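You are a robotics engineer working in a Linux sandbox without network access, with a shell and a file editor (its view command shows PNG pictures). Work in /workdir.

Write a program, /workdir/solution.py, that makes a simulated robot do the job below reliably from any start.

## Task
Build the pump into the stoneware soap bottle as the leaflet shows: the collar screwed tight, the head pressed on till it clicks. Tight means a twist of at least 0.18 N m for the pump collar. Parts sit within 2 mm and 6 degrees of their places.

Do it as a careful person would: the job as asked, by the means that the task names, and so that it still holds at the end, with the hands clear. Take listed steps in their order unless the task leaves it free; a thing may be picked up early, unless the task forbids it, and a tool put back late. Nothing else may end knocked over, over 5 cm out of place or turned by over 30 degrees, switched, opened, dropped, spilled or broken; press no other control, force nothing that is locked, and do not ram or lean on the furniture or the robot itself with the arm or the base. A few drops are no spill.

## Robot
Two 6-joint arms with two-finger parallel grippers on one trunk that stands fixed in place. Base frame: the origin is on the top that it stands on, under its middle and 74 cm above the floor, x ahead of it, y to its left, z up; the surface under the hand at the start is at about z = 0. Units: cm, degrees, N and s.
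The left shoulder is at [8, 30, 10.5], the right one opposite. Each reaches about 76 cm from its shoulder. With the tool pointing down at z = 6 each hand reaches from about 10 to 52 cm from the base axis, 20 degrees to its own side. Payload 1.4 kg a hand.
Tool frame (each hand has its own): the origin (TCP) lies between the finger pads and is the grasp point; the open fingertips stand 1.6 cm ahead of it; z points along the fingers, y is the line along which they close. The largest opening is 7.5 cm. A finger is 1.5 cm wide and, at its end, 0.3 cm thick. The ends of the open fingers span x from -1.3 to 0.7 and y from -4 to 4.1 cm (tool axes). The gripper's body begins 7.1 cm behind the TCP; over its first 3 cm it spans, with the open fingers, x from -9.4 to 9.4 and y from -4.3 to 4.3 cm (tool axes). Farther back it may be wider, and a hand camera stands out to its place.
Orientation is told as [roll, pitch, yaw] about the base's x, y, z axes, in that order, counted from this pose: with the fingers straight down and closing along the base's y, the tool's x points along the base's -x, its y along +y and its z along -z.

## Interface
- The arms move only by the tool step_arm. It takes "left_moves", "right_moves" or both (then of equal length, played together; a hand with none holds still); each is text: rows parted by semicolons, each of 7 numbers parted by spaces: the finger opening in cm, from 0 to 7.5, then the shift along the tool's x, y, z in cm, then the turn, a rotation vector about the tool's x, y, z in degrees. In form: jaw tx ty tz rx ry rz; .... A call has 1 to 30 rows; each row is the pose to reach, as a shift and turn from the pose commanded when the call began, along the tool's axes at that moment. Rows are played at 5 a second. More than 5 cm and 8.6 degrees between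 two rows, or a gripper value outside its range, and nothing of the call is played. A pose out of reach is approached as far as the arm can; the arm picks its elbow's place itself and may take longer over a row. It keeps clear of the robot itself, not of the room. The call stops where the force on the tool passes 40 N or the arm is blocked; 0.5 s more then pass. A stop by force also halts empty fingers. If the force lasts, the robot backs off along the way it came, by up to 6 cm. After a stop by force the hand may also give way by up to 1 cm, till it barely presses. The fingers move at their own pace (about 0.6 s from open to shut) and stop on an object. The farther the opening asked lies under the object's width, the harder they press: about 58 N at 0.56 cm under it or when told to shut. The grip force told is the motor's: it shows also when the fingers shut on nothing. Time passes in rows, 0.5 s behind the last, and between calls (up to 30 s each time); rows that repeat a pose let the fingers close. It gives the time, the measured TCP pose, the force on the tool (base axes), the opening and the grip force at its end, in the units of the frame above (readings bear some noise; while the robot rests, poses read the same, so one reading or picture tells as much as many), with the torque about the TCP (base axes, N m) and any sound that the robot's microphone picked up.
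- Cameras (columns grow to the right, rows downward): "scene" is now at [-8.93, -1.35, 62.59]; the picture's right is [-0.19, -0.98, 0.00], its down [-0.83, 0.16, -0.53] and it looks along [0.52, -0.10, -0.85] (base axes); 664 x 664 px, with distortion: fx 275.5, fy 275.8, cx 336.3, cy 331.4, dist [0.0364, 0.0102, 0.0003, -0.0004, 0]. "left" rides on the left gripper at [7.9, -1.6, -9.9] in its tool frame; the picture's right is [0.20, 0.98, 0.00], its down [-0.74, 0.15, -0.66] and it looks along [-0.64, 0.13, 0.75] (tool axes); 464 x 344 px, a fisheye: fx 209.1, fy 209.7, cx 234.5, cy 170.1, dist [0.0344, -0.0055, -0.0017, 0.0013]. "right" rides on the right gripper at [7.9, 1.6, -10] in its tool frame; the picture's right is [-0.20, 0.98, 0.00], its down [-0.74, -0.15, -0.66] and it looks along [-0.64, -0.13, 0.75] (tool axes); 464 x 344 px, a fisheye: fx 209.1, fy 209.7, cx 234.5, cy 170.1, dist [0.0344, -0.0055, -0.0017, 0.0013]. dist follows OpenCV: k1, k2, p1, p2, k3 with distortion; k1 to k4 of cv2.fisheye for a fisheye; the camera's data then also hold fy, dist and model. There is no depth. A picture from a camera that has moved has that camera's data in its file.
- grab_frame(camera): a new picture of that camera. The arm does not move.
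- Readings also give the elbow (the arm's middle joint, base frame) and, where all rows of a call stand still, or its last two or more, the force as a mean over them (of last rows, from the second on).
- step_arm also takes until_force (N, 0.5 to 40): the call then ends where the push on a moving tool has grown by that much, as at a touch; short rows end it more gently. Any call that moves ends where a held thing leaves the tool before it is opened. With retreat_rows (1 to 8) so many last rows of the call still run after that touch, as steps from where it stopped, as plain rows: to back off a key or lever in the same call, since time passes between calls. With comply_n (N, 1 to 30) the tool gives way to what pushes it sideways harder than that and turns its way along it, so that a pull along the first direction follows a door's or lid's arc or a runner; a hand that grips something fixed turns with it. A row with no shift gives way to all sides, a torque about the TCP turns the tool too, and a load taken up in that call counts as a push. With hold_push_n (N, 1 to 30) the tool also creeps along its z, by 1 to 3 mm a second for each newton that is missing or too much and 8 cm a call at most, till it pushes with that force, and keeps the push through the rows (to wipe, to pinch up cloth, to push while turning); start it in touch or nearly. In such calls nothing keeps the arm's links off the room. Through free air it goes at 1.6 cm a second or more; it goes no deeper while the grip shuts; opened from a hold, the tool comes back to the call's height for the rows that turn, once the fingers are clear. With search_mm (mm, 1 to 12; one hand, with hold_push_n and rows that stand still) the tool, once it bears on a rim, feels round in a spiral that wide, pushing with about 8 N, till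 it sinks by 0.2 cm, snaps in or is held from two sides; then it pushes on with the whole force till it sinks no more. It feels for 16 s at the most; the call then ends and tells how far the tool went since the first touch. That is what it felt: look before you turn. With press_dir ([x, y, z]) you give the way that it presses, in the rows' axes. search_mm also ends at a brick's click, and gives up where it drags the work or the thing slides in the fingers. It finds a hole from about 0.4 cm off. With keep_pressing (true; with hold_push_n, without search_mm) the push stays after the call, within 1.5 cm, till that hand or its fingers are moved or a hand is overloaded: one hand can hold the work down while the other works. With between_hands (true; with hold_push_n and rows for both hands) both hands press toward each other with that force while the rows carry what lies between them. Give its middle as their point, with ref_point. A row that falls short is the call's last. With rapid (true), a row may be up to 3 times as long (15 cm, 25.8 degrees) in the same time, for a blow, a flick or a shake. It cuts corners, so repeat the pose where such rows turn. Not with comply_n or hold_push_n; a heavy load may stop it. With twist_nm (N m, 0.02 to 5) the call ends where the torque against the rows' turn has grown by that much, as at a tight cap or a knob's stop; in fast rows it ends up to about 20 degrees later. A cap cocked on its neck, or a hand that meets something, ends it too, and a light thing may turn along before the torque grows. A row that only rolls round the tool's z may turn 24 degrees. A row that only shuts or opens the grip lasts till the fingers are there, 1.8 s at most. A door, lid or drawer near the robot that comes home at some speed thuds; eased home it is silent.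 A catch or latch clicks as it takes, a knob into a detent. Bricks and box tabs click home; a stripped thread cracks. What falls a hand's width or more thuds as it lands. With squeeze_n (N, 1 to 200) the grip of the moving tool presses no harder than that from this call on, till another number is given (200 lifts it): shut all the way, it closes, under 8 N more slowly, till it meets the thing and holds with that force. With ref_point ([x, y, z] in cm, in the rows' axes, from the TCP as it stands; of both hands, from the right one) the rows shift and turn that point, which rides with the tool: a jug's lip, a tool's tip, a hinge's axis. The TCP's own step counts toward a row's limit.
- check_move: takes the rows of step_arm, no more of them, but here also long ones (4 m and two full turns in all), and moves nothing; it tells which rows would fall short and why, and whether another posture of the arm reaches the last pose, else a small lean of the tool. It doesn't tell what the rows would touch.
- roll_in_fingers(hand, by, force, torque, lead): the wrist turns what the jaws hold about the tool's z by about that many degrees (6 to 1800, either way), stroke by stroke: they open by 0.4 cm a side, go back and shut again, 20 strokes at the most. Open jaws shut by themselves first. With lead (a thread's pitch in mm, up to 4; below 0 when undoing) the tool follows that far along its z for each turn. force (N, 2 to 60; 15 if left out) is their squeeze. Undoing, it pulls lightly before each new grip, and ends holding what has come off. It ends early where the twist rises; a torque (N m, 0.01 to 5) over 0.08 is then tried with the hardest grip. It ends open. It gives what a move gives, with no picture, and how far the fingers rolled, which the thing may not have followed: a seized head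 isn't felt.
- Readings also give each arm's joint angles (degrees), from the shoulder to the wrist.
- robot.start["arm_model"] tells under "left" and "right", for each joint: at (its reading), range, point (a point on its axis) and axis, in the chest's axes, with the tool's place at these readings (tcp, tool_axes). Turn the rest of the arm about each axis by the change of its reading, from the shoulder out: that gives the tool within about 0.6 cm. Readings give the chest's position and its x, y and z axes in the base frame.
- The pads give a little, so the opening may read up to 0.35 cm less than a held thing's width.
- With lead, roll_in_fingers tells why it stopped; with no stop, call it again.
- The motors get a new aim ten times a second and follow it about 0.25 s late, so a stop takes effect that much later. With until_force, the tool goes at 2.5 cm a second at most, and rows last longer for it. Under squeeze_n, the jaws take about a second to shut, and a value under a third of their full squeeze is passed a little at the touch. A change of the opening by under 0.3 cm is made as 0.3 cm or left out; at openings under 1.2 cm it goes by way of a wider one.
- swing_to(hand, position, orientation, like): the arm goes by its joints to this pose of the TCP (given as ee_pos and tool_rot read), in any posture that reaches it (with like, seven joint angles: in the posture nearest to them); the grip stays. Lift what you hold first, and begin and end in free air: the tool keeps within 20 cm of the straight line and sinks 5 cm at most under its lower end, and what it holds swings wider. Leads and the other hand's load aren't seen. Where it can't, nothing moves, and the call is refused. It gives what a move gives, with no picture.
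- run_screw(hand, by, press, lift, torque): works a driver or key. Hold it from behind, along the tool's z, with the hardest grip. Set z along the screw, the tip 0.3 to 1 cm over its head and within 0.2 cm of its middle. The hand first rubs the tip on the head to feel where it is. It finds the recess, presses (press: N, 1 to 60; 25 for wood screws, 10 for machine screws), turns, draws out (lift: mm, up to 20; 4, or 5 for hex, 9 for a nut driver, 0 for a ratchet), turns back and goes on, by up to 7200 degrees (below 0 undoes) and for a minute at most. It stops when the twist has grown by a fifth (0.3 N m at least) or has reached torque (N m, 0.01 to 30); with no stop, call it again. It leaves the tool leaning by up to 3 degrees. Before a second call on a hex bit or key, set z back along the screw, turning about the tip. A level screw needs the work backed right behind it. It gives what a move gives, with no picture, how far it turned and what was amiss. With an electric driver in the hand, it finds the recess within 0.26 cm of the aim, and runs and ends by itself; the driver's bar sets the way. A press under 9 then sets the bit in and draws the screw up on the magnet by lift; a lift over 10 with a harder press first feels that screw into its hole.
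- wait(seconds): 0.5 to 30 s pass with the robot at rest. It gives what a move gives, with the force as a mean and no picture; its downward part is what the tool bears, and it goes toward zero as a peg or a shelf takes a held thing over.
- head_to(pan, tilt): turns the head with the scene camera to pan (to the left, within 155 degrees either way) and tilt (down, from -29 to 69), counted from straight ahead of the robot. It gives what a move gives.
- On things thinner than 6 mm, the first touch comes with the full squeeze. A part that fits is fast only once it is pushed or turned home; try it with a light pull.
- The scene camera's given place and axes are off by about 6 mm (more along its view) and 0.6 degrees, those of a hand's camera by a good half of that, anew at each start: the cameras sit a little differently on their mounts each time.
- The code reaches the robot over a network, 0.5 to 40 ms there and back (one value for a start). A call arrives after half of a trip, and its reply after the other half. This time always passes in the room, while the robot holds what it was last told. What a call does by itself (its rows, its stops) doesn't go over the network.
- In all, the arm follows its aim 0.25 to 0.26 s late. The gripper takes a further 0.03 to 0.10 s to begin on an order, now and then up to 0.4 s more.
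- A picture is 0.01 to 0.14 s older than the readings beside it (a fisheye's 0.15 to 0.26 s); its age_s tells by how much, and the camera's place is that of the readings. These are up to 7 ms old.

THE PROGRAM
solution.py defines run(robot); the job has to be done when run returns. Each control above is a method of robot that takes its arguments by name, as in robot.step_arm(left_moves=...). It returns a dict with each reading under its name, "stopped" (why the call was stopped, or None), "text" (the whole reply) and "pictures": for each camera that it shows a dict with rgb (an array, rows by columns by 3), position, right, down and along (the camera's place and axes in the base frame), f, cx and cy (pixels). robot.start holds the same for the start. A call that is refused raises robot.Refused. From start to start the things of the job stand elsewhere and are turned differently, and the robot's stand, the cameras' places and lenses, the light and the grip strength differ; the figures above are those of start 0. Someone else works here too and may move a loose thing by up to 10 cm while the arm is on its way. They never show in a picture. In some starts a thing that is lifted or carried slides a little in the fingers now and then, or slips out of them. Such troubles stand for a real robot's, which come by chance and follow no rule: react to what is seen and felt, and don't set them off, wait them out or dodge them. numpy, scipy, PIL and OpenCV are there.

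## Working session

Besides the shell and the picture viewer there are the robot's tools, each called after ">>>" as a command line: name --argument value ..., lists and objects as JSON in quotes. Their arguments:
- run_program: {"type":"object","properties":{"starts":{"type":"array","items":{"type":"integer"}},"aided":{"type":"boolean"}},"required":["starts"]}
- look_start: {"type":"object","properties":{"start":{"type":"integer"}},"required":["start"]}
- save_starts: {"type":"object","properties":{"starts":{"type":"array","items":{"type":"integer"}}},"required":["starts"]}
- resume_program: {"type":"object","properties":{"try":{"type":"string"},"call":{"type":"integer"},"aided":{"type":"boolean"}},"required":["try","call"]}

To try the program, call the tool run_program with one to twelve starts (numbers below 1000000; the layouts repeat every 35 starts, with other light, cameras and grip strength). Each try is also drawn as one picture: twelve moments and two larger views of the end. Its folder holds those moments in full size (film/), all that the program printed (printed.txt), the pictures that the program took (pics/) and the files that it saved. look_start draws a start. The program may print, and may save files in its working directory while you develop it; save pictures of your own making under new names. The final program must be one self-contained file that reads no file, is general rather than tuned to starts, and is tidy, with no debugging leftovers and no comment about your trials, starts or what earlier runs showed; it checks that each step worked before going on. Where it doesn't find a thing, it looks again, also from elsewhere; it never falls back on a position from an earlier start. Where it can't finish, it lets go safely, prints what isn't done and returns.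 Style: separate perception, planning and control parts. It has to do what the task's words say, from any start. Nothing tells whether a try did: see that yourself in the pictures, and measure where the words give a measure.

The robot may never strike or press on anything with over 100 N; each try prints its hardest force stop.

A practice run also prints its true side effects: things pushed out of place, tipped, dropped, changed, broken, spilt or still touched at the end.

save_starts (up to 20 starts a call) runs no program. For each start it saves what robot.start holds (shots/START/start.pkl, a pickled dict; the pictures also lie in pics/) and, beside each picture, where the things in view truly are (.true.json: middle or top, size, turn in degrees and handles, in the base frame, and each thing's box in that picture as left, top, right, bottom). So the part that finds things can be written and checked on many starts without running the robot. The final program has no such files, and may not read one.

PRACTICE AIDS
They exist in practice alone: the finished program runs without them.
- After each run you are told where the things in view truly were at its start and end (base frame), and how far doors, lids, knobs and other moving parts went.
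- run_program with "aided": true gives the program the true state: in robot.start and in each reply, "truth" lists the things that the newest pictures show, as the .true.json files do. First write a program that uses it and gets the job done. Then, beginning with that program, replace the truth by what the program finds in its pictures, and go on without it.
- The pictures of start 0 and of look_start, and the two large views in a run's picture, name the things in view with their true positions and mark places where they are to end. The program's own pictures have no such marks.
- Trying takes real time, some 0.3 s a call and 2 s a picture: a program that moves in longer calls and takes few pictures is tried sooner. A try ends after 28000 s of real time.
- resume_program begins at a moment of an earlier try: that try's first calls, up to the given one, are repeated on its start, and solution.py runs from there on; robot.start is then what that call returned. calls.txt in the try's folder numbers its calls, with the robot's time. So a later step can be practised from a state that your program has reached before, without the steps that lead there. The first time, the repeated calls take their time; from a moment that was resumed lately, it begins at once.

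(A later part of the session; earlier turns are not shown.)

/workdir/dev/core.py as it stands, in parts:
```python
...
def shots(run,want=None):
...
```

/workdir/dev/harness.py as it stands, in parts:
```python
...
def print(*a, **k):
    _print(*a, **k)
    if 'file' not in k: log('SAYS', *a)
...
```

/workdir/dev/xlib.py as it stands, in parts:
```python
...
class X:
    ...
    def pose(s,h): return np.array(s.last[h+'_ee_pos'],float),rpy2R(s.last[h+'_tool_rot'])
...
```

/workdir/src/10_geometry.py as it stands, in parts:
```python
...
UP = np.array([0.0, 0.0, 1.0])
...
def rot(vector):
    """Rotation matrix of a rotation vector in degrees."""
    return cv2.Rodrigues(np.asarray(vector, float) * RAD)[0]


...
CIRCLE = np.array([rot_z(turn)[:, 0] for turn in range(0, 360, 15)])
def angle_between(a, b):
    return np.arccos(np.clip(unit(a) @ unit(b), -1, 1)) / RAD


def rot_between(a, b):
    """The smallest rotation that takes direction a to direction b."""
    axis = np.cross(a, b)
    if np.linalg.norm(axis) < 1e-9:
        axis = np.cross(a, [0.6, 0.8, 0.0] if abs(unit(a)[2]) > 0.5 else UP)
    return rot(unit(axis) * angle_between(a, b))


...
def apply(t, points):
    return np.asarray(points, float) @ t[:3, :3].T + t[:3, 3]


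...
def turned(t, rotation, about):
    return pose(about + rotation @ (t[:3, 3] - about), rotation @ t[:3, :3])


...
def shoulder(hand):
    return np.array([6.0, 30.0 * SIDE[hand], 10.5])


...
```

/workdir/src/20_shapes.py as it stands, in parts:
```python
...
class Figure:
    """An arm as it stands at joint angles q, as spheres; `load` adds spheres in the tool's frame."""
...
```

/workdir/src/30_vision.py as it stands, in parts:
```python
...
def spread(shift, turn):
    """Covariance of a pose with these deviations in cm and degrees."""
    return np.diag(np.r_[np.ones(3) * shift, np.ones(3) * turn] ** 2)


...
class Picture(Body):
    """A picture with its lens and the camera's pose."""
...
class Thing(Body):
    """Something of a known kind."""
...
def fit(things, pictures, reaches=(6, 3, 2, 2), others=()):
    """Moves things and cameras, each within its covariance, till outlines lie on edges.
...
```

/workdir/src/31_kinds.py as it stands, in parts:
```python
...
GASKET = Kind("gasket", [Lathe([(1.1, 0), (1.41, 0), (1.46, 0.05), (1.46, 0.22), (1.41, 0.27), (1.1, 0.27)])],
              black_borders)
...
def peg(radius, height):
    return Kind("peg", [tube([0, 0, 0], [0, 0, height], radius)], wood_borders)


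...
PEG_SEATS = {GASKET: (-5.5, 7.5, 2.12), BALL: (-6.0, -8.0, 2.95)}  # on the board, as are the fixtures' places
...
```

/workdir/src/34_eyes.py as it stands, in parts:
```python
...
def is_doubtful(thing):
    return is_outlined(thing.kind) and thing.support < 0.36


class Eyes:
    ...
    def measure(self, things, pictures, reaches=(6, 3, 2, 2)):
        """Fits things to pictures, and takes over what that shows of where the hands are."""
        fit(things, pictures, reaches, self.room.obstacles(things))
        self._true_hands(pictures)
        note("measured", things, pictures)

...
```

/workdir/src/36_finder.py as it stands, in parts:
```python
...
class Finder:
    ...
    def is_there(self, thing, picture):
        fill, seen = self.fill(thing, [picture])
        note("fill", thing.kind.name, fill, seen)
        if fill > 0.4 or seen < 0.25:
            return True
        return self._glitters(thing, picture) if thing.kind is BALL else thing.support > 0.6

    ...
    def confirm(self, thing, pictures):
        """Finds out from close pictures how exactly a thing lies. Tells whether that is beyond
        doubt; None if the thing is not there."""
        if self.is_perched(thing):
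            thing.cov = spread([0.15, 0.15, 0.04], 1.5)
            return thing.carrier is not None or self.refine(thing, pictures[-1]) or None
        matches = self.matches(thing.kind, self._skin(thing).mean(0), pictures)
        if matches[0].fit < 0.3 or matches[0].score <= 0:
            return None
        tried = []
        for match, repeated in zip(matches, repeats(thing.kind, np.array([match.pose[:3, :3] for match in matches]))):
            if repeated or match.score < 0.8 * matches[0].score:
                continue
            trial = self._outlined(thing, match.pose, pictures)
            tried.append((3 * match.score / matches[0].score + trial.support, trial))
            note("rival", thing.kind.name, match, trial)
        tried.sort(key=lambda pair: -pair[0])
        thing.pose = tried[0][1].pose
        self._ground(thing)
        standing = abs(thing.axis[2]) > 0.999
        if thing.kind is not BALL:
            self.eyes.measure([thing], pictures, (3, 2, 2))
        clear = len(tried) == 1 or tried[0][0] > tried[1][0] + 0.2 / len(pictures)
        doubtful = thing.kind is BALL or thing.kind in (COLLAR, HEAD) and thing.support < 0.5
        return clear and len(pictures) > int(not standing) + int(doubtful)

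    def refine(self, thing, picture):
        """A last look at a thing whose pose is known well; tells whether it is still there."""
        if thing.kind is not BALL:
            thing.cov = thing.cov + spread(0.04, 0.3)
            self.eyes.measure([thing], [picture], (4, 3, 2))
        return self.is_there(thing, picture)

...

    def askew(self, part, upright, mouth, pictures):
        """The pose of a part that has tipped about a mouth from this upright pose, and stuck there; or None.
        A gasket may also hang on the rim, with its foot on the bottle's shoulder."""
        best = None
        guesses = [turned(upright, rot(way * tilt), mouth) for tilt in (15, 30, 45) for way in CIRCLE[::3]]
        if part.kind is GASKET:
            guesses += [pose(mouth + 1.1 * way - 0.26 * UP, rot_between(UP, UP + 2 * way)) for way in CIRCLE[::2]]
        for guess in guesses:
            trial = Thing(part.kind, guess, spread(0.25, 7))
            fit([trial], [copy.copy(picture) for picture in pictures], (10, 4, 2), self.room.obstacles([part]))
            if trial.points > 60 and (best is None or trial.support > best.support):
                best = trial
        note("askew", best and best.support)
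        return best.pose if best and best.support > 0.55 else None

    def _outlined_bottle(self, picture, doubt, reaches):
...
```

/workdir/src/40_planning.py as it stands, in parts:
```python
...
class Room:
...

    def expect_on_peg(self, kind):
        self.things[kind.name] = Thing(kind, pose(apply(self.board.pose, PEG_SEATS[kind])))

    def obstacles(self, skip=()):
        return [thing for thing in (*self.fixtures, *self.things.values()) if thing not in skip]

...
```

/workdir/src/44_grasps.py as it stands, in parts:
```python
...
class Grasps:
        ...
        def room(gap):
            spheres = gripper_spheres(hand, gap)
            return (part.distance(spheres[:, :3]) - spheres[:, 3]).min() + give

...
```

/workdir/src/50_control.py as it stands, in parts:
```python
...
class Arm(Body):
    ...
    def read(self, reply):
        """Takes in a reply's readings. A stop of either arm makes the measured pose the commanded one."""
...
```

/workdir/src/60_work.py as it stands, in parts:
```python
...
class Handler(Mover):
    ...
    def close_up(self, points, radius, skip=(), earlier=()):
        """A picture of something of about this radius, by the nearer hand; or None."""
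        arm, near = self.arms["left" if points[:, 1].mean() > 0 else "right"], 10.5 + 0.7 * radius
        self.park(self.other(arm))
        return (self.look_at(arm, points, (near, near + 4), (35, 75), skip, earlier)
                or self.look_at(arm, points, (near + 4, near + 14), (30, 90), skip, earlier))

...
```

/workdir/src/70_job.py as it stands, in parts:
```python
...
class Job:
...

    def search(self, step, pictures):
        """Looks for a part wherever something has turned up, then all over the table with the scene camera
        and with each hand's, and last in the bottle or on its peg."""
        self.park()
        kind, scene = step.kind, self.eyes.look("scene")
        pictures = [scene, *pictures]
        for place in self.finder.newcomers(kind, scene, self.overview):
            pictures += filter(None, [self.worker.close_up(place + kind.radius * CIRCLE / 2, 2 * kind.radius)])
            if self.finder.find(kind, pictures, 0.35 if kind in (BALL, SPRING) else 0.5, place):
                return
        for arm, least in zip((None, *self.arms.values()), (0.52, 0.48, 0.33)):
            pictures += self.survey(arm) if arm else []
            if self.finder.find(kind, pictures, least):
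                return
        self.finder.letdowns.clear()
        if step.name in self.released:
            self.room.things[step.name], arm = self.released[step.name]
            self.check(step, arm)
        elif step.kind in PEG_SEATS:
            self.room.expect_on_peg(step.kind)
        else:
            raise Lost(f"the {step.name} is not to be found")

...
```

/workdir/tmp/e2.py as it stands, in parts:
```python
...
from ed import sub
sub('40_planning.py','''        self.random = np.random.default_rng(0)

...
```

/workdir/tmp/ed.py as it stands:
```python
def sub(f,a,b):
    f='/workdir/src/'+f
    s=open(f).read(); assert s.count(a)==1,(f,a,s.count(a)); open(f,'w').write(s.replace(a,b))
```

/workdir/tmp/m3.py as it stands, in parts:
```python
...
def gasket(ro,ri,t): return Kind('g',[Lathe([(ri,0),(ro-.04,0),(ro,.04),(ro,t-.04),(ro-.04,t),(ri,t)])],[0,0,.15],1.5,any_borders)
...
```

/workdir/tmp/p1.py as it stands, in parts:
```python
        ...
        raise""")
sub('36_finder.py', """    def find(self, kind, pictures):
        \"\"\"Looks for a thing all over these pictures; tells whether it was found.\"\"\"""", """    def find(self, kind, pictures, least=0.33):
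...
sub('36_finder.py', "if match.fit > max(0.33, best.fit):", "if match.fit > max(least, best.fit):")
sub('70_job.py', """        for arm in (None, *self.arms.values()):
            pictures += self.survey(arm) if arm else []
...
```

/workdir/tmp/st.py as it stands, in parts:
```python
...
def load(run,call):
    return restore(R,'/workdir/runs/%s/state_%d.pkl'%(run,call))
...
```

```bash
cd /workdir && cat > tmp/e4.py <<'E'
import sys; sys.path.insert(0,'tmp')
from ed import sub
sub('36_finder.py','''        if fill > 0.4 or seen < 0.25:
            return True
''','''        if fill > 0.4 or seen < 0.25 and not (is_doubtful(thing) and thing.points > 40):
            return True
''')
sub('36_finder.py','''            return thing.carrier is not None or self.refine(thing, pictures[-1]) or None
        matches =''','''            return thing.carrier is not None or self.refine(thing, pictures[-1]) or None
        if thing.kind is GASKET and self._hangs_at_peg(thing, pictures):
            return len(pictures) > 1
        matches =''')
sub('36_finder.py','''        clear = len(tried) == 1 or''','''        if thing.kind is GASKET and thing.points > 60 and thing.support < (0.5 if len(pictures) > 1 else 0.3):
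            return None  # shadows have its colour, but not its edges
        clear = len(tried) == 1 or''')
sub('36_finder.py','''    def askew(self, part, upright, mouth, pictures):
        """The pose of a part that has tipped about a mouth from this upright pose, and stuck there; or None.
        A gasket may also hang on the rim, with its foot on the bottle's shoulder."""
        best = None
        guesses = [turned(upright, rot(way * tilt), mouth) for tilt in (15, 30, 45) for way in CIRCLE[::3]]
        if part.kind is GASKET:
            guesses += [pose(mouth + 1.1 * way - 0.26 * UP, rot_between(UP, UP + 2 * way)) for way in CIRCLE[::2]]
        for guess in guesses:
            trial = Thing(part.kind, guess, spread(0.25, 7))
            fit([trial], [copy.copy(picture) for picture in pictures], (10, 4, 2), self.room.obstacles([part]))
            if trial.points > 60 and (best is None or trial.support > best.support):
                best = trial
        note("askew", best and best.support)
        return best.pose if best and best.support > 0.55 else None
''','''    def _best_guess(self, kind, guesses, pictures):
        """The pose, near one of these guesses, in which a thing's outline shows best; None if it shows in none."""
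        best, others = None, [thing for thing in self.room.obstacles() if thing.kind is not kind]
        for guess in guesses:
            trial = Thing(kind, guess, spread(0.25, 7))
            fit([trial], [copy.copy(picture) for picture in pictures], (10, 4, 2), others)
            if trial.points > 60 and (best is None or trial.support > best.support):
                best = trial
        note("askew", best and best.support)
        return best.pose if best and best.support > 0.55 else None

    def askew(self, part, upright, mouth, pictures):
        """The pose of a part that has tipped about a mouth from this upright pose, and stuck there; or None.
        A gasket may also hang on the rim, with its foot on the bottle's shoulder."""
        guesses = [turned(upright, rot(way * tilt), mouth) for tilt in (15, 30, 45) for way in CIRCLE[::3]]
        if part.kind is GASKET:
            guesses += [pose(mouth + 1.1 * way - 0.26 * UP, rot_between(UP, UP + 2 * way)) for way in CIRCLE[::2]]
        return self._best_guess(part.kind, guesses, pictures)

    def gasket_at_peg(self, pictures):
        """The gasket's pose if it sits on its peg, is hooked over it or leans on it; else None."""
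        seat = self.room.peg_seat(GASKET)
        guesses = [pose(seat + off * way + rise * UP, rot_between(UP, UP + slope * way)) for way in CIRCLE[::3]
                   for off, rise, slope in ((0.3, 0, 0.7), (0.4, 0.25, 0.25), (1.3, -0.25, 0.45))]
        return self._best_guess(GASKET, [pose(seat), *guesses], pictures)

    def _hangs_at_peg(self, gasket, pictures):
        """Measures a gasket that hangs at its peg, where its colour tells little; tells whether it does."""
        near = np.linalg.norm(gasket.position - self.room.peg_seat(GASKET)) < 2
        at = self.gasket_at_peg(pictures) if near else None
        if at is not None:
            gasket.pose, gasket.cov = at, spread(0.1, 3)
            self.eyes.measure([gasket], pictures, (3, 2, 2))
        return at is not None
''')
sub('40_planning.py','''    def expect_on_peg(self, kind):
        self.things[kind.name] = Thing(kind, pose(apply(self.board.pose, PEG_SEATS[kind])))
''','''    def peg_seat(self, kind):
        return apply(self.board.pose, PEG_SEATS[kind])

    def expect_on_peg(self, kind):
        self.things[kind.name] = Thing(kind, pose(self.peg_seat(kind)))
''')
sub('70_job.py','''    def search(self, step, pictures):
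        """Looks for a part wherever something has turned up, then all over the table with the scene camera
        and with each hand's, and last in the bottle or on its peg."""
''','''    def search_peg(self):
        """Looks at the gasket's peg from two sides; tells whether the gasket is there."""
        ring, pictures = self.room.peg_seat(GASKET) + 1.5 * CIRCLE, []
        for _ in range(2):
            pictures += filter(None, [self.worker.close_up(ring + UP / 2, GASKET.radius, earlier=pictures)])
        at = self.finder.gasket_at_peg(pictures)
        if at is not None:
            self.room.things["gasket"] = Thing(GASKET, at)
        return at is not None

    def search(self, step, pictures):
        """Looks for a part wherever something has turned up, then all over the table with the scene camera
        and with each hand's, and last in the bottle or on its peg."""
''')
sub('70_job.py','''                return
        for arm, least in zip(''','''                return
        if kind is GASKET and self.search_peg():
            return
        for arm, least in zip(''')
E
python3 tmp/e4.py; cat > tmp/t3.py <<'E'
exec(open('/workdir/tmp/st.py').read())
np.set_printoptions(precision=2,suppress=True,linewidth=200)
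job=load('058_start3004',37); S=pickle.load(open('/workdir/runs/058_start3004/shots.pkl','rb'))
def pic(i):
    s=S[i]; p=Picture(dict(s['data'],rgb=cv2.imdecode(s['png'],1)[...,::-1])); p.pose=s['pose']; p.cov=s['cov']; p.camera=s['camera']; p.index=i
    p.screens=[Figure(h,a['base'],a['angles'],a['gap']) for h,a in s['arms'].items()]; p.reading=np.zeros(6); return p
def note(*a):
    if a[0]=='askew': print('  support',a[1])
import time
for ids in ([17],[19],[39],[41],[65],[83],[101],[137],[17,39],[39,41],[65,83],[101,137]):
    t=time.time(); at=job.finder.gasket_at_peg([pic(i) for i in ids])
    print(ids,None if at is None else (at[:3,3]-job.room.peg_seat(GASKET),at[:3,2],round(angle_between(at[:3,2],UP))),'%.1fs'%(time.time()-t))
E
python3 tmp/t3.py
```

```text
  support 0.7530864197530864
[17] (array([ 0.21, -0.07, -0.02]), array([ 0.5 , -0.25,  0.83]), 34) 1.3s
  support 0.8026315789473685
[19] (array([ 0.22, -0.12, -0.08]), array([ 0.51, -0.25,  0.82]), 34) 1.3s
  support 0.7777777777777778
[39] (array([ 0.3 , -0.1 , -0.03]), array([-0.01, -0.06,  1.  ]), 3) 1.1s
  support 0.7717391304347826
[41] (array([ 0.25, -0.05, -0.04]), array([ 0.52, -0.22,  0.83]), 34) 1.3s
  support 0.7380952380952381
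[65] (array([ 0.29, -0.06, -0.08]), array([ 0.51, -0.22,  0.83]), 34) 1.2s
  support 0.8695652173913043
[83] (array([ 0.34, -0.14, -0.24]), array([ 0.49, -0.22,  0.84]), 33) 1.2s
  support 0.9263157894736842
[101] (array([ 0.3 , -0.17, -0.19]), array([ 0.49, -0.22,  0.84]), 33) 1.2s
  support 0.8918918918918919
[137] (array([ 0.29, -0.08, -0.1 ]), array([ 0.5 , -0.22,  0.84]), 33) 1.3s
  support 0.7616580310880829
[17, 39] (array([ 0.28, -0.08, -0.03]), array([ 0.5 , -0.25,  0.83]), 34) 2.2s
  support 0.7638190954773869
[39, 41] (array([ 0.26, -0.07, -0.05]), array([ 0.52, -0.21,  0.83]), 34) 2.2s
  support 0.7976878612716763
[65, 83] (array([ 0.29, -0.11, -0.12]), array([ 0.51, -0.22,  0.83]), 33) 2.4s
  support 0.9095022624434389
[101, 137] (array([ 0.18, -0.04,  0.06]), array([ 0.51, -0.22,  0.83]), 34) 2.4s
```

```bash
cd /workdir && ls && wc -l src/* && cat dev/final.sh dev/build.sh && cat tmp/p2.py
```

```text
__pycache__
dev
pics
runs
shots
solution.py
src
start0
tmp
   187 src/10_geometry.py
   196 src/20_shapes.py
   254 src/30_vision.py
    96 src/31_kinds.py
   107 src/32_calibration.py
   258 src/34_eyes.py
   523 src/36_finder.py
   184 src/40_planning.py
    36 src/42_survey.py
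   312 src/44_grasps.py
   289 src/50_control.py
   612 src/60_work.py
   230 src/70_job.py
  3284 total
#!/bin/sh
cd /workdir && cat src/*.py | python3 -c "
import sys,re
s=sys.stdin.read()
s=s.replace('def note(*words):\n    pass\n\n\n','')
s=re.sub(r'(?m)^ *note\(.*\)\n','',s)
assert 'note' not in s
open('solution.py','w').write(s)" && python3 -m py_compile solution.py
#!/bin/sh
cd /workdir && cat src/*.py "$@" > solution.py && python3 -m py_compile solution.py

def run(robot):
    try:
        job = restore(robot, '/workdir/runs/057_start3004/state_36.pkl')
        for arm in job.arms.values():
            arm.command = None; arm.read(robot.start); arm.jaw = min(arm.gap, 7.5)
        for t in robot.start.get('truth', []): Dev.truth[t['name']] = dict(t, call=0)
        job.arms['left'].fingers(2.62, 200)
        part = job.room.things['gasket']
        log('start', robot.start['left_ee_pos'], robot.start['left_finger_gap'], Dev.truth['neck gasket'])
        trouble = Trouble('x'); del job.room.things['gasket']
        job.build(STEPS[0])
    except Exception:
        log(traceback.format_exc()); _print(traceback.format_exc()[-700:])
    finally:
        for n in KINDS: log('END', rel(n))
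        dump()
```

```bash
cd /workdir && cat src/70_job.py
```

```text
# ======================================================================================
# THE JOB: the leaflet's steps in their order, each checked and tried again if it failed
# ======================================================================================


class Job:
    ATTEMPTS = 15
    HEAD_TURNS = [(0, 58), (15, 50), (-15, 50), (0, 66)]

    def __init__(self, robot):
        self.link = Link(robot)
        self.arms, self.eyes = self.link.arms, Eyes(self.link)
        self.room = self.finder = self.worker = None
        self.overview = None  # a picture of the table before any part was taken
        self.to_do = [step.name for step in STEPS]
        self.released = {}  # the parts that have been let go over the bottle, each with its arm

    def _scene_pictures(self):
        """The first picture of the scene camera, then new ones with the head turned."""
        yield self.link.robot.start["pictures"]["scene"]
        for pan, tilt in self.HEAD_TURNS:
            self.link.call("head_to", pan=pan, tilt=tilt)
            yield self.link.call("grab_frame", camera="scene")["pictures"]["scene"]

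    def get_bearings(self):
        """Finds the board, the leaflet and the bottle."""
        for data in self._scene_pictures():
            picture = Picture(data)
            picture.screens = [arm.standing for arm in self.arms.values()]
            board = self.eyes.find_board(picture)
            if board:
                self.room = self.eyes.room = Room(board)
                self.finder, picture = Finder(self.eyes), self.eyes.develop("scene", data)
                self.finder.find_leaflet(picture)
                if self.finder.find_bottle(picture):
                    self.worker = Screwer(self.link, self.eyes, self.finder)
                    return
        raise Trouble("the board with the bottle is not to be seen")

    def _insist(self, move, *arguments):
        """Tries a move again if the bottle was moved meanwhile; tells whether it was made."""
        for _ in range(2):
            try:
                move(*arguments)
                return True
            except Slipped:
                raise
            except Trouble as trouble:
                print(trouble)
        return False

    def park(self):
        for arm in self.arms.values():
            self._insist(self.worker.park, arm)

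    def survey(self, arm):
        """Pictures of a hand's side of the table from several directions."""
        pictures = [self.eyes.look(arm.hand) for q in survey_postures(self.worker.planner, arm.hand, 3)
                    if self._insist(self.worker.travel, arm, q)]
        self._insist(self.worker.park, arm)
        return pictures

    def take_stock(self, pictures):
        """Finds the parts in these pictures. The gasket and the ball are first taken to be on their pegs."""
        things = self.room.things
        for name in self.to_do:
            things.pop(name, None)
        for kind in PEG_SEATS:
            self.room.expect_on_peg(kind)
        for kind in LOOKS:
            if kind.name not in things:
                self.finder.find(kind, pictures)

    def prepare(self):
        """Learns how the arms differ from their readings, and where the parts are."""
        for hand, arm in self.arms.items():
            self.eyes.learn_fingers(self.eyes.develop(hand, self.link.robot.start["pictures"][hand]))
            arm.recount()
        self.park()
        for hand, arm in self.arms.items():
            self.eyes.learn_fingers(self.eyes.look(hand))
            arm.fingers(1.4)
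            self.eyes.learn_fingers(self.eyes.look(hand))
        self.take_stock([self.eyes.look("scene")])
        pictures = [picture for arm in self.arms.values() for picture in self.survey(arm)]
        self.overview = self.eyes.look("scene")
        self.take_stock([self.overview, *pictures])

    def search_peg(self):
        """Looks at the gasket's peg from two sides; tells whether the gasket is there."""
        ring, pictures = self.room.peg_seat(GASKET) + 1.5 * CIRCLE, []
        for _ in range(2):
            pictures += filter(None, [self.worker.close_up(ring + UP / 2, GASKET.radius, earlier=pictures)])
        at = self.finder.gasket_at_peg(pictures)
        if at is not None:
            self.room.things["gasket"] = Thing(GASKET, at)
        return at is not None

    def search(self, step, pictures):
        """Looks for a part wherever something has turned up, then all over the table with the scene camera
        and with each hand's, and last in the bottle or on its peg."""
        self.park()
        kind, scene = step.kind, self.eyes.look("scene")
        pictures = [scene, *pictures]
        for place in self.finder.newcomers(kind, scene, self.overview):
            pictures += filter(None, [self.worker.close_up(place + kind.radius * CIRCLE / 2, 2 * kind.radius)])
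            if self.finder.find(kind, pictures, 0.35 if kind in (BALL, SPRING) else 0.5, place):
                return
        if kind is GASKET and self.search_peg():
            return
        for arm, least in zip((None, *self.arms.values()), (0.52, 0.48, 0.33)):
            pictures += self.survey(arm) if arm else []
            if self.finder.find(kind, pictures, least):
                return
        self.finder.letdowns.clear()
        if step.name in self.released:
            self.room.things[step.name], arm = self.released[step.name]
            self.check(step, arm)
        elif step.kind in PEG_SEATS:
            self.room.expect_on_peg(step.kind)
        else:
            raise Lost(f"the {step.name} is not to be found")

    def holding(self):
        return next((arm for arm in self.arms.values() if arm.held), None)

    def check(self, step, arm):
        """Makes sure that a part which was let go over the bottle sits in its place."""
        part, bottle = self.room.things[step.name], self.room.things["bottle"]
        self.released[step.name] = part, arm
        part.ride(bottle)
        seat = pose(UP * step.seat, rot_between(part.seat[:3, 2], UP) @ part.seat[:3, :3])
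        part.home, part.seat, part.play = seat, seat, spread([0.05, 0.05, 0.04], [0.3, 0.3, 0])
        self.room.built.append(step.name)
        try:
            if step.kind in (BALL, SPRING):
                self.worker.look_inside(arm, step)
            else:
                self.worker.look_at_seat(arm, step)
        except Trouble:
            self.room.built.remove(step.name)
            raise

    def free_hands(self):
        for arm in sorted(self.arms.values(), key=lambda arm: arm is self.room.steadied):
            arm.relax()
            if arm.held and self.worker.on_stem(arm.held):
                arm.release()
            if arm.held is None and arm.jaw < 0.5:
                arm.fingers(arm.gap + 1.2, 200, 4)
            self.worker.withdraw(arm)
        self.room.steadied = None

    def recover(self, step, trouble):
        """Gets the hands clear after a trouble, and forgets what has turned out wrong."""
        self.free_hands()
        part, letdowns = self.room.things.get(step.name), self.finder.letdowns
        if isinstance(trouble, BottleLost):
            self.park()
            self.finder.bottle_has_moved()
        elif part is None or self.holding() or step.name in self.room.built:
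            return
        elif isinstance(trouble, Slipped):
            if self.worker.off_centre(part, step) < 1.2:
                self.check(step, trouble.arm)
            else:
                del self.room.things[step.name]
        elif isinstance(trouble, (Lost, Missed)):
            letdowns.append(apply(part.pose, part.kind.middle))
            if isinstance(trouble, Lost) or len(letdowns) > 1:
                del self.room.things[step.name]

    def go_back(self):
        """Puts down what is held, so that the step before can be taken anew."""
        self.to_do.insert(0, self.room.built.pop())
        del self.room.things[self.to_do[0]]
        self.worker.set_down(self.holding())

    def build(self, step):
        trouble, disproofs = None, []
        self.finder.letdowns, self.link.crowdings = [], 0
        for _ in range(self.ATTEMPTS):
            try:
                if trouble:
                    self.recover(step, trouble)
                if step.name not in self.room.things:
                    self.search(step, disproofs)
                if step.name not in self.room.built:
                    self.check(step, self.worker.put_in(step, self.holding()))
                if step.kind is COLLAR:
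                    self.worker.screw(step)
                self.to_do.remove(step.name)
                return
            except Undone as error:
                print(error)
                return self.go_back()
            except (Trouble, LookupError, ValueError) as error:  # a fit or a plan may also come to nothing
                print(error)
                trouble = error
                disproofs = disproofs[-2:] + error.pictures if isinstance(error, Lost) else []
        raise Trouble(f"the {step.name} could not be fitted")

    def clear_away(self):
        """Puts down what is still held and takes the hands away."""
        try:
            self.free_hands()
            if self.holding():
                self._insist(self.worker.set_down, self.holding())
        except Slipped as trouble:
            print(trouble)
        self.park()

    def run(self):
        try:
            self.get_bearings()
            self.prepare()
            for _ in range(2 * len(STEPS)):
                if self.to_do:
                    self.build(STEPS[-len(self.to_do)])
        except Exception as trouble:  # whatever has gone wrong, the hands are still to be cleared
            print(trouble)
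        if self.worker:
            self.clear_away()
        print("Not done: " + ", ".join(self.to_do) if self.to_do else "The pump is built.")


def run(robot):
    Job(robot).run()
```

```bash
cd /workdir && ls runs | tail -20; ls runs/057_start3004 runs/058* | head -60; sh dev/build.sh dev/harness.py tmp/p2.py && echo built; cat dev/harness.py
```

```text
052_start474
053_start474
054_start474
055_start1003
055_start2001
055_start2002
055_start2003
055_start400
055_start474
056_start3000
056_start3001
056_start3002
056_start3003
056_start3004
056_start3005
056_start3006
056_start3007
057_start3004
057_start3006
058_start3004
runs/057_start3004:
calls.txt
film.png
log.txt
printed.txt
solution.py
state_103.pkl
state_162.pkl
state_202.pkl
state_249.pkl
state_301.pkl
state_358.pkl
state_36.pkl
state_491.pkl
state_618.pkl
trace.pkl

runs/058_start3004:
calls.txt
film
film.png
log.txt
pics
printed.txt
shots.pkl
solution.py
state_37.pkl
trace.pkl
built


import pickle, time, traceback, os, io
np.set_printoptions(precision=2, suppress=True, linewidth=220)
NAMES = {'bottle': 'stoneware bottle', 'gasket': 'neck gasket', 'barrel': 'pump barrel', 'ball': 'valve ball', 'spring': 'pump spring',
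         'piston': 'pump piston', 'collar': 'pump collar', 'head': 'pump head'}
KINDS = {k.name: k for k in (BOTTLE, GASKET, BARREL, BALL, SPRING, PISTON, COLLAR, HEAD)}
class Dev:
    truth = {}; shots = []; calls = 0; tag = None; t0 = time.time(); time = 0; worker = job = None; pictures = []; trace = []; fits = []; reply = None
_log = open('log.txt', 'w')
def log(*a): print('[%d %.0fs]' % (Dev.calls, Dev.time), *a, file=_log, flush=True)
_call = Link.call
def call(self, name, **kw):
    r = _call(self, name, **kw)
    if r is None: log('REFUSED', name, {k: v for k, v in kw.items() if 'moves' not in k}); return r
    Dev.calls += 1; Dev.time = r.get('time_s', Dev.time); Dev.reply = r
    for t in r.get('truth', []): Dev.truth[t['name']] = dict(t, call=Dev.calls)
    odd = [l for l in r['text'].split('\n') if l and not l.startswith(('time_s', 'left', 'right', 'chest', 'head pan', 'stops so far')) or 'reach' in l]
    if name != 'grab_frame':
        if r['stopped'] or odd: log('NOTE', name, r['stopped'], odd)
        Dev.trace.append((Dev.calls, name, {h: (a.command, a.reading, a.force, a.moment, a.gap) for h, a in self.arms.items()}))
    return r
Link.call = call
_develop = Eyes.develop
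def develop(self, camera, data):
    p = _develop(self, camera, data)
    p.index = len(Dev.shots); Dev.pictures = Dev.pictures[-30:] + [p]
    Dev.shots.append(dict(camera=camera, data={k: v for k, v in data.items() if k != 'rgb'}, png=cv2.imencode('.png', data['rgb'][..., ::-1])[1], pose=p.pose, cov=p.cov, tag=Dev.tag, call=Dev.calls,
        arms={h: dict(base=a.base, angles=a.angles, gap=a.gap, reading=a.reading, lag=a.lag, mount=a.calibration.mount, held=a.held and a.held.kind.name, grasp=a.held and a.held.seat) for h, a in self.arms.items()},
        truth=dict(Dev.truth), board=self.room.board.pose, things={n: t.pose for n, t in self.room.things.items()}, built=list(self.room.built), support=self.room.board.support * self.room.board.points))
    return p
Eyes.develop = develop
def dump():
    pickle.dump(Dev.shots, open('shots.pkl', 'wb')); pickle.dump(dict(trace=Dev.trace, fits=Dev.fits), open('trace.pkl', 'wb'))
    log('real %.0f s cpu %.0f s, %d calls, %d pictures' % (time.time() - Dev.t0, time.process_time(), Dev.calls, len(Dev.shots)))
def to_world(room):
    B = Dev.truth['blue work board']
    return room.board.pose @ inverse(pose([*B['centre'][:2], 0], rot_z(B['yaw'] + 90)))
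def true_centre(room, name): return apply(to_world(room), Dev.truth[NAMES[name]]['centre'])
def rel(name):
    """true centre of a part relative to the bottle's foot"""
    if NAMES[name] not in Dev.truth: return ''
    T, B = Dev.truth[NAMES[name]], Dev.truth[NAMES['bottle']]
    return 'TRUE %s origin %s tilt %s yaw %s (call %d) bottle %s tilt %s yaw %s' % (name, np.array(T['centre']) - B['centre'] + [0, 0, 5.2 - KINDS[name].middle[2]], T['tilt'], T['yaw'], T.get('call', 0), B['centre'], B['tilt'], B['yaw'])
def err(t):
    W = Dev.worker
    if NAMES.get(t.kind.name) not in Dev.truth or 'blue work board' not in Dev.truth: return ''
    T = Dev.truth[NAMES[t.kind.name]]
    return 'err %s%s' % (apply(t.pose, t.kind.middle) - true_centre(Dev.job.room, t.kind.name), ' T%.0f' % T['tilt'] if T['tilt'] > 1 else '')
def note(what, *a):
    if what == 'measured':
        things, pictures = a
        Dev.fits.append(dict(things=[(t.kind.name, t.pose, t.cov) for t in things], pictures=[(p.index, p.pose) for p in pictures]))
        log('  measured #%d pics' % (len(Dev.fits) - 1), [p.index for p in pictures], *['| %s %.2f/%d t%.1f %s' % (t.kind.name, t.support, t.points, angle_between(t.axis, UP), err(t)) for t in things])
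    elif what in ('before grip', 'gripped', 'lifted'):
        step, arm, tool = a
        log(what, step.name, 'pad off', apply(arm.tool, PAD) - apply(tool, PAD), 'gap', arm.gap, 'q', arm.angles.round(0), 'lag', arm.lag)
    elif what == 'gate':
        step, arm, goal, off = a
        log(what, step.name, 'off', off, 'turn', difference(arm.tool, goal)[3:], 'gap', arm.gap, rel(step.name))
    elif what in ('dipped', 'stroke'):
        step, arm, *rest = a
        log(what, step.name, np.array(rest), 'lag', arm.lag, rel(step.name))
    elif what == 'way':
        step, way = a
        log('WAY', step.name, 'cost %.1f' % way.cost, way.hand, 'spare' if way.pinch is step.spare else 'spout' if way.pinch is SPOUT_PINCH else step.pinches.index(way.pinch), 'lean %.0f' % angle_between(way.hold[:3, 2], -UP), 'open', way.opening, 'cpu %.0f' % time.process_time())
    elif what == 'found':
        name, m = a
        log('found', name, *(['NONE'] if m.pose is None else ['fit %.2f at' % m.fit, m.pose[:3, 3], 't%.0f' % angle_between(m.pose[:3, 2], UP), err(Thing(KINDS[name], m.pose))]))
    elif what == 'rival':
        name, m, t = a
        log('  rival', name, 'score %.2f fit %.2f t%.0f -> t%.0f support %.2f' % (m.score, m.fit, angle_between(m.pose[:3, 2], UP), angle_between(t.axis, UP), t.support))
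    elif what == 'seat':
        log('SEAT', a[0].name, np.array(a[1:]), rel(a[0].name))
    elif what == 'inside':
        log('inside', a[0].name, 'pic', len(Dev.shots) - 1, np.array(a[1:]), rel(a[0].name))
    elif what == 'tighten':
        turn, twist, other, arm, holder, start = a
        log('  tighten turn %.1f twist %.3f holder %.3f' % (turn, twist, other), 'read %.1f' % -difference(arm.tool, start)[5], 'F', arm.force, holder.force, 'M', arm.moment, holder.moment)
    elif what == 'tightening':
        log('TIGHTENING', a[0], a[1][:3, 3], a[1][:3, 2])
    else: log(what, *[round(x, 2) if isinstance(x, float) else x for x in a])
_print = print
def print(*a, **k):
    _print(*a, **k)
    if 'file' not in k: log('SAYS', *a)
_build = Job.build
def build(self, step):
    Dev.tag = step.name; Dev.worker = self.worker; checkpoint(step.name); _build(self, step)
Job.build = build
_screw = Screwer.screw
def screw(self, step):
    Dev.tag = 'screw'; checkpoint('screw'); _screw(self, step)
Screwer.screw = screw
_tighten = Screwer.tighten
def tighten(self, step):
    Dev.tag = 'tighten'; checkpoint('tighten'); return _tighten(self, step)
Screwer.tighten = tighten
_survey = Job.survey
def survey(self, arm):
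    tag, Dev.tag = Dev.tag, 'survey'; r = _survey(self, arm); Dev.tag = tag; return r
Job.survey = survey
def run(robot):
    try:
        if robot.start.get('time_s', 0) > 1:
            job = restore(robot, RESUME)
            try:
                for step in STEPS:
                    if step.name in job.to_do: job.build(step)
            except Trouble as trouble: print(trouble)
            job.clear_away(); print('to do', job.to_do)
        else:
            for t in robot.start.get('truth', []): Dev.truth[t['name']] = dict(t, call=0)
            Dev.job = Job(robot); Dev.job.run()
    except Exception:
        log(traceback.format_exc()); _print(traceback.format_exc()[-700:])
    finally:
        for c, v in getattr(Dev.job.eyes, 'casts', {}).items(): log('CAST', c, len(v), np.round(v[:4], 2), np.round(np.percentile(v, [5, 25, 50, 75, 95]), 2) if v else '')
        for n in KINDS: log('END', rel(n))
        dump()
SHARED = STEPS + [p for s in STEPS for p in (*s.pinches, s.spare)] + [BODY_PINCH, SPOUT_PINCH]
class _P(pickle.Pickler):
    def persistent_id(s, o):
        if o is Dev.job.link.robot: return 'robot'
        if isinstance(o, (Step, Pinch)) and o in SHARED: return 'shared:%d' % SHARED.index(o)
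        if isinstance(o, Backdrop): return 'none'
        if isinstance(o, Kind) and o.name in KINDS: return 'kind:' + o.name
        if isinstance(o, type) or callable(o) and hasattr(o, '__code__'):
            if globals().get(o.__name__) is o: return 'global:' + o.__name__
def checkpoint(name):
    f = io.BytesIO(); _P(f).dump((Dev.job, Dev.truth, Dev.calls, Dev.time)); open('state_%d.pkl' % Dev.calls, 'wb').write(f.getvalue()); log('CHECKPOINT', name, Dev.calls)
def restore(robot, path):
    class U(pickle.Unpickler):
        def persistent_load(s, i): return robot if i == 'robot' else None if i == 'none' else SHARED[int(i[7:])] if i.startswith('shared:') else KINDS[i[5:]] if i.startswith('kind:') else globals()[i[7:]]
    Dev.job, Dev.truth, Dev.calls, Dev.time = U(open(path, 'rb')).load(); Dev.worker = Dev.job.worker; Dev.job.finder.latest = {}
    log('restored', Dev.time, robot.start.get('time_s'))
    return Dev.job
```

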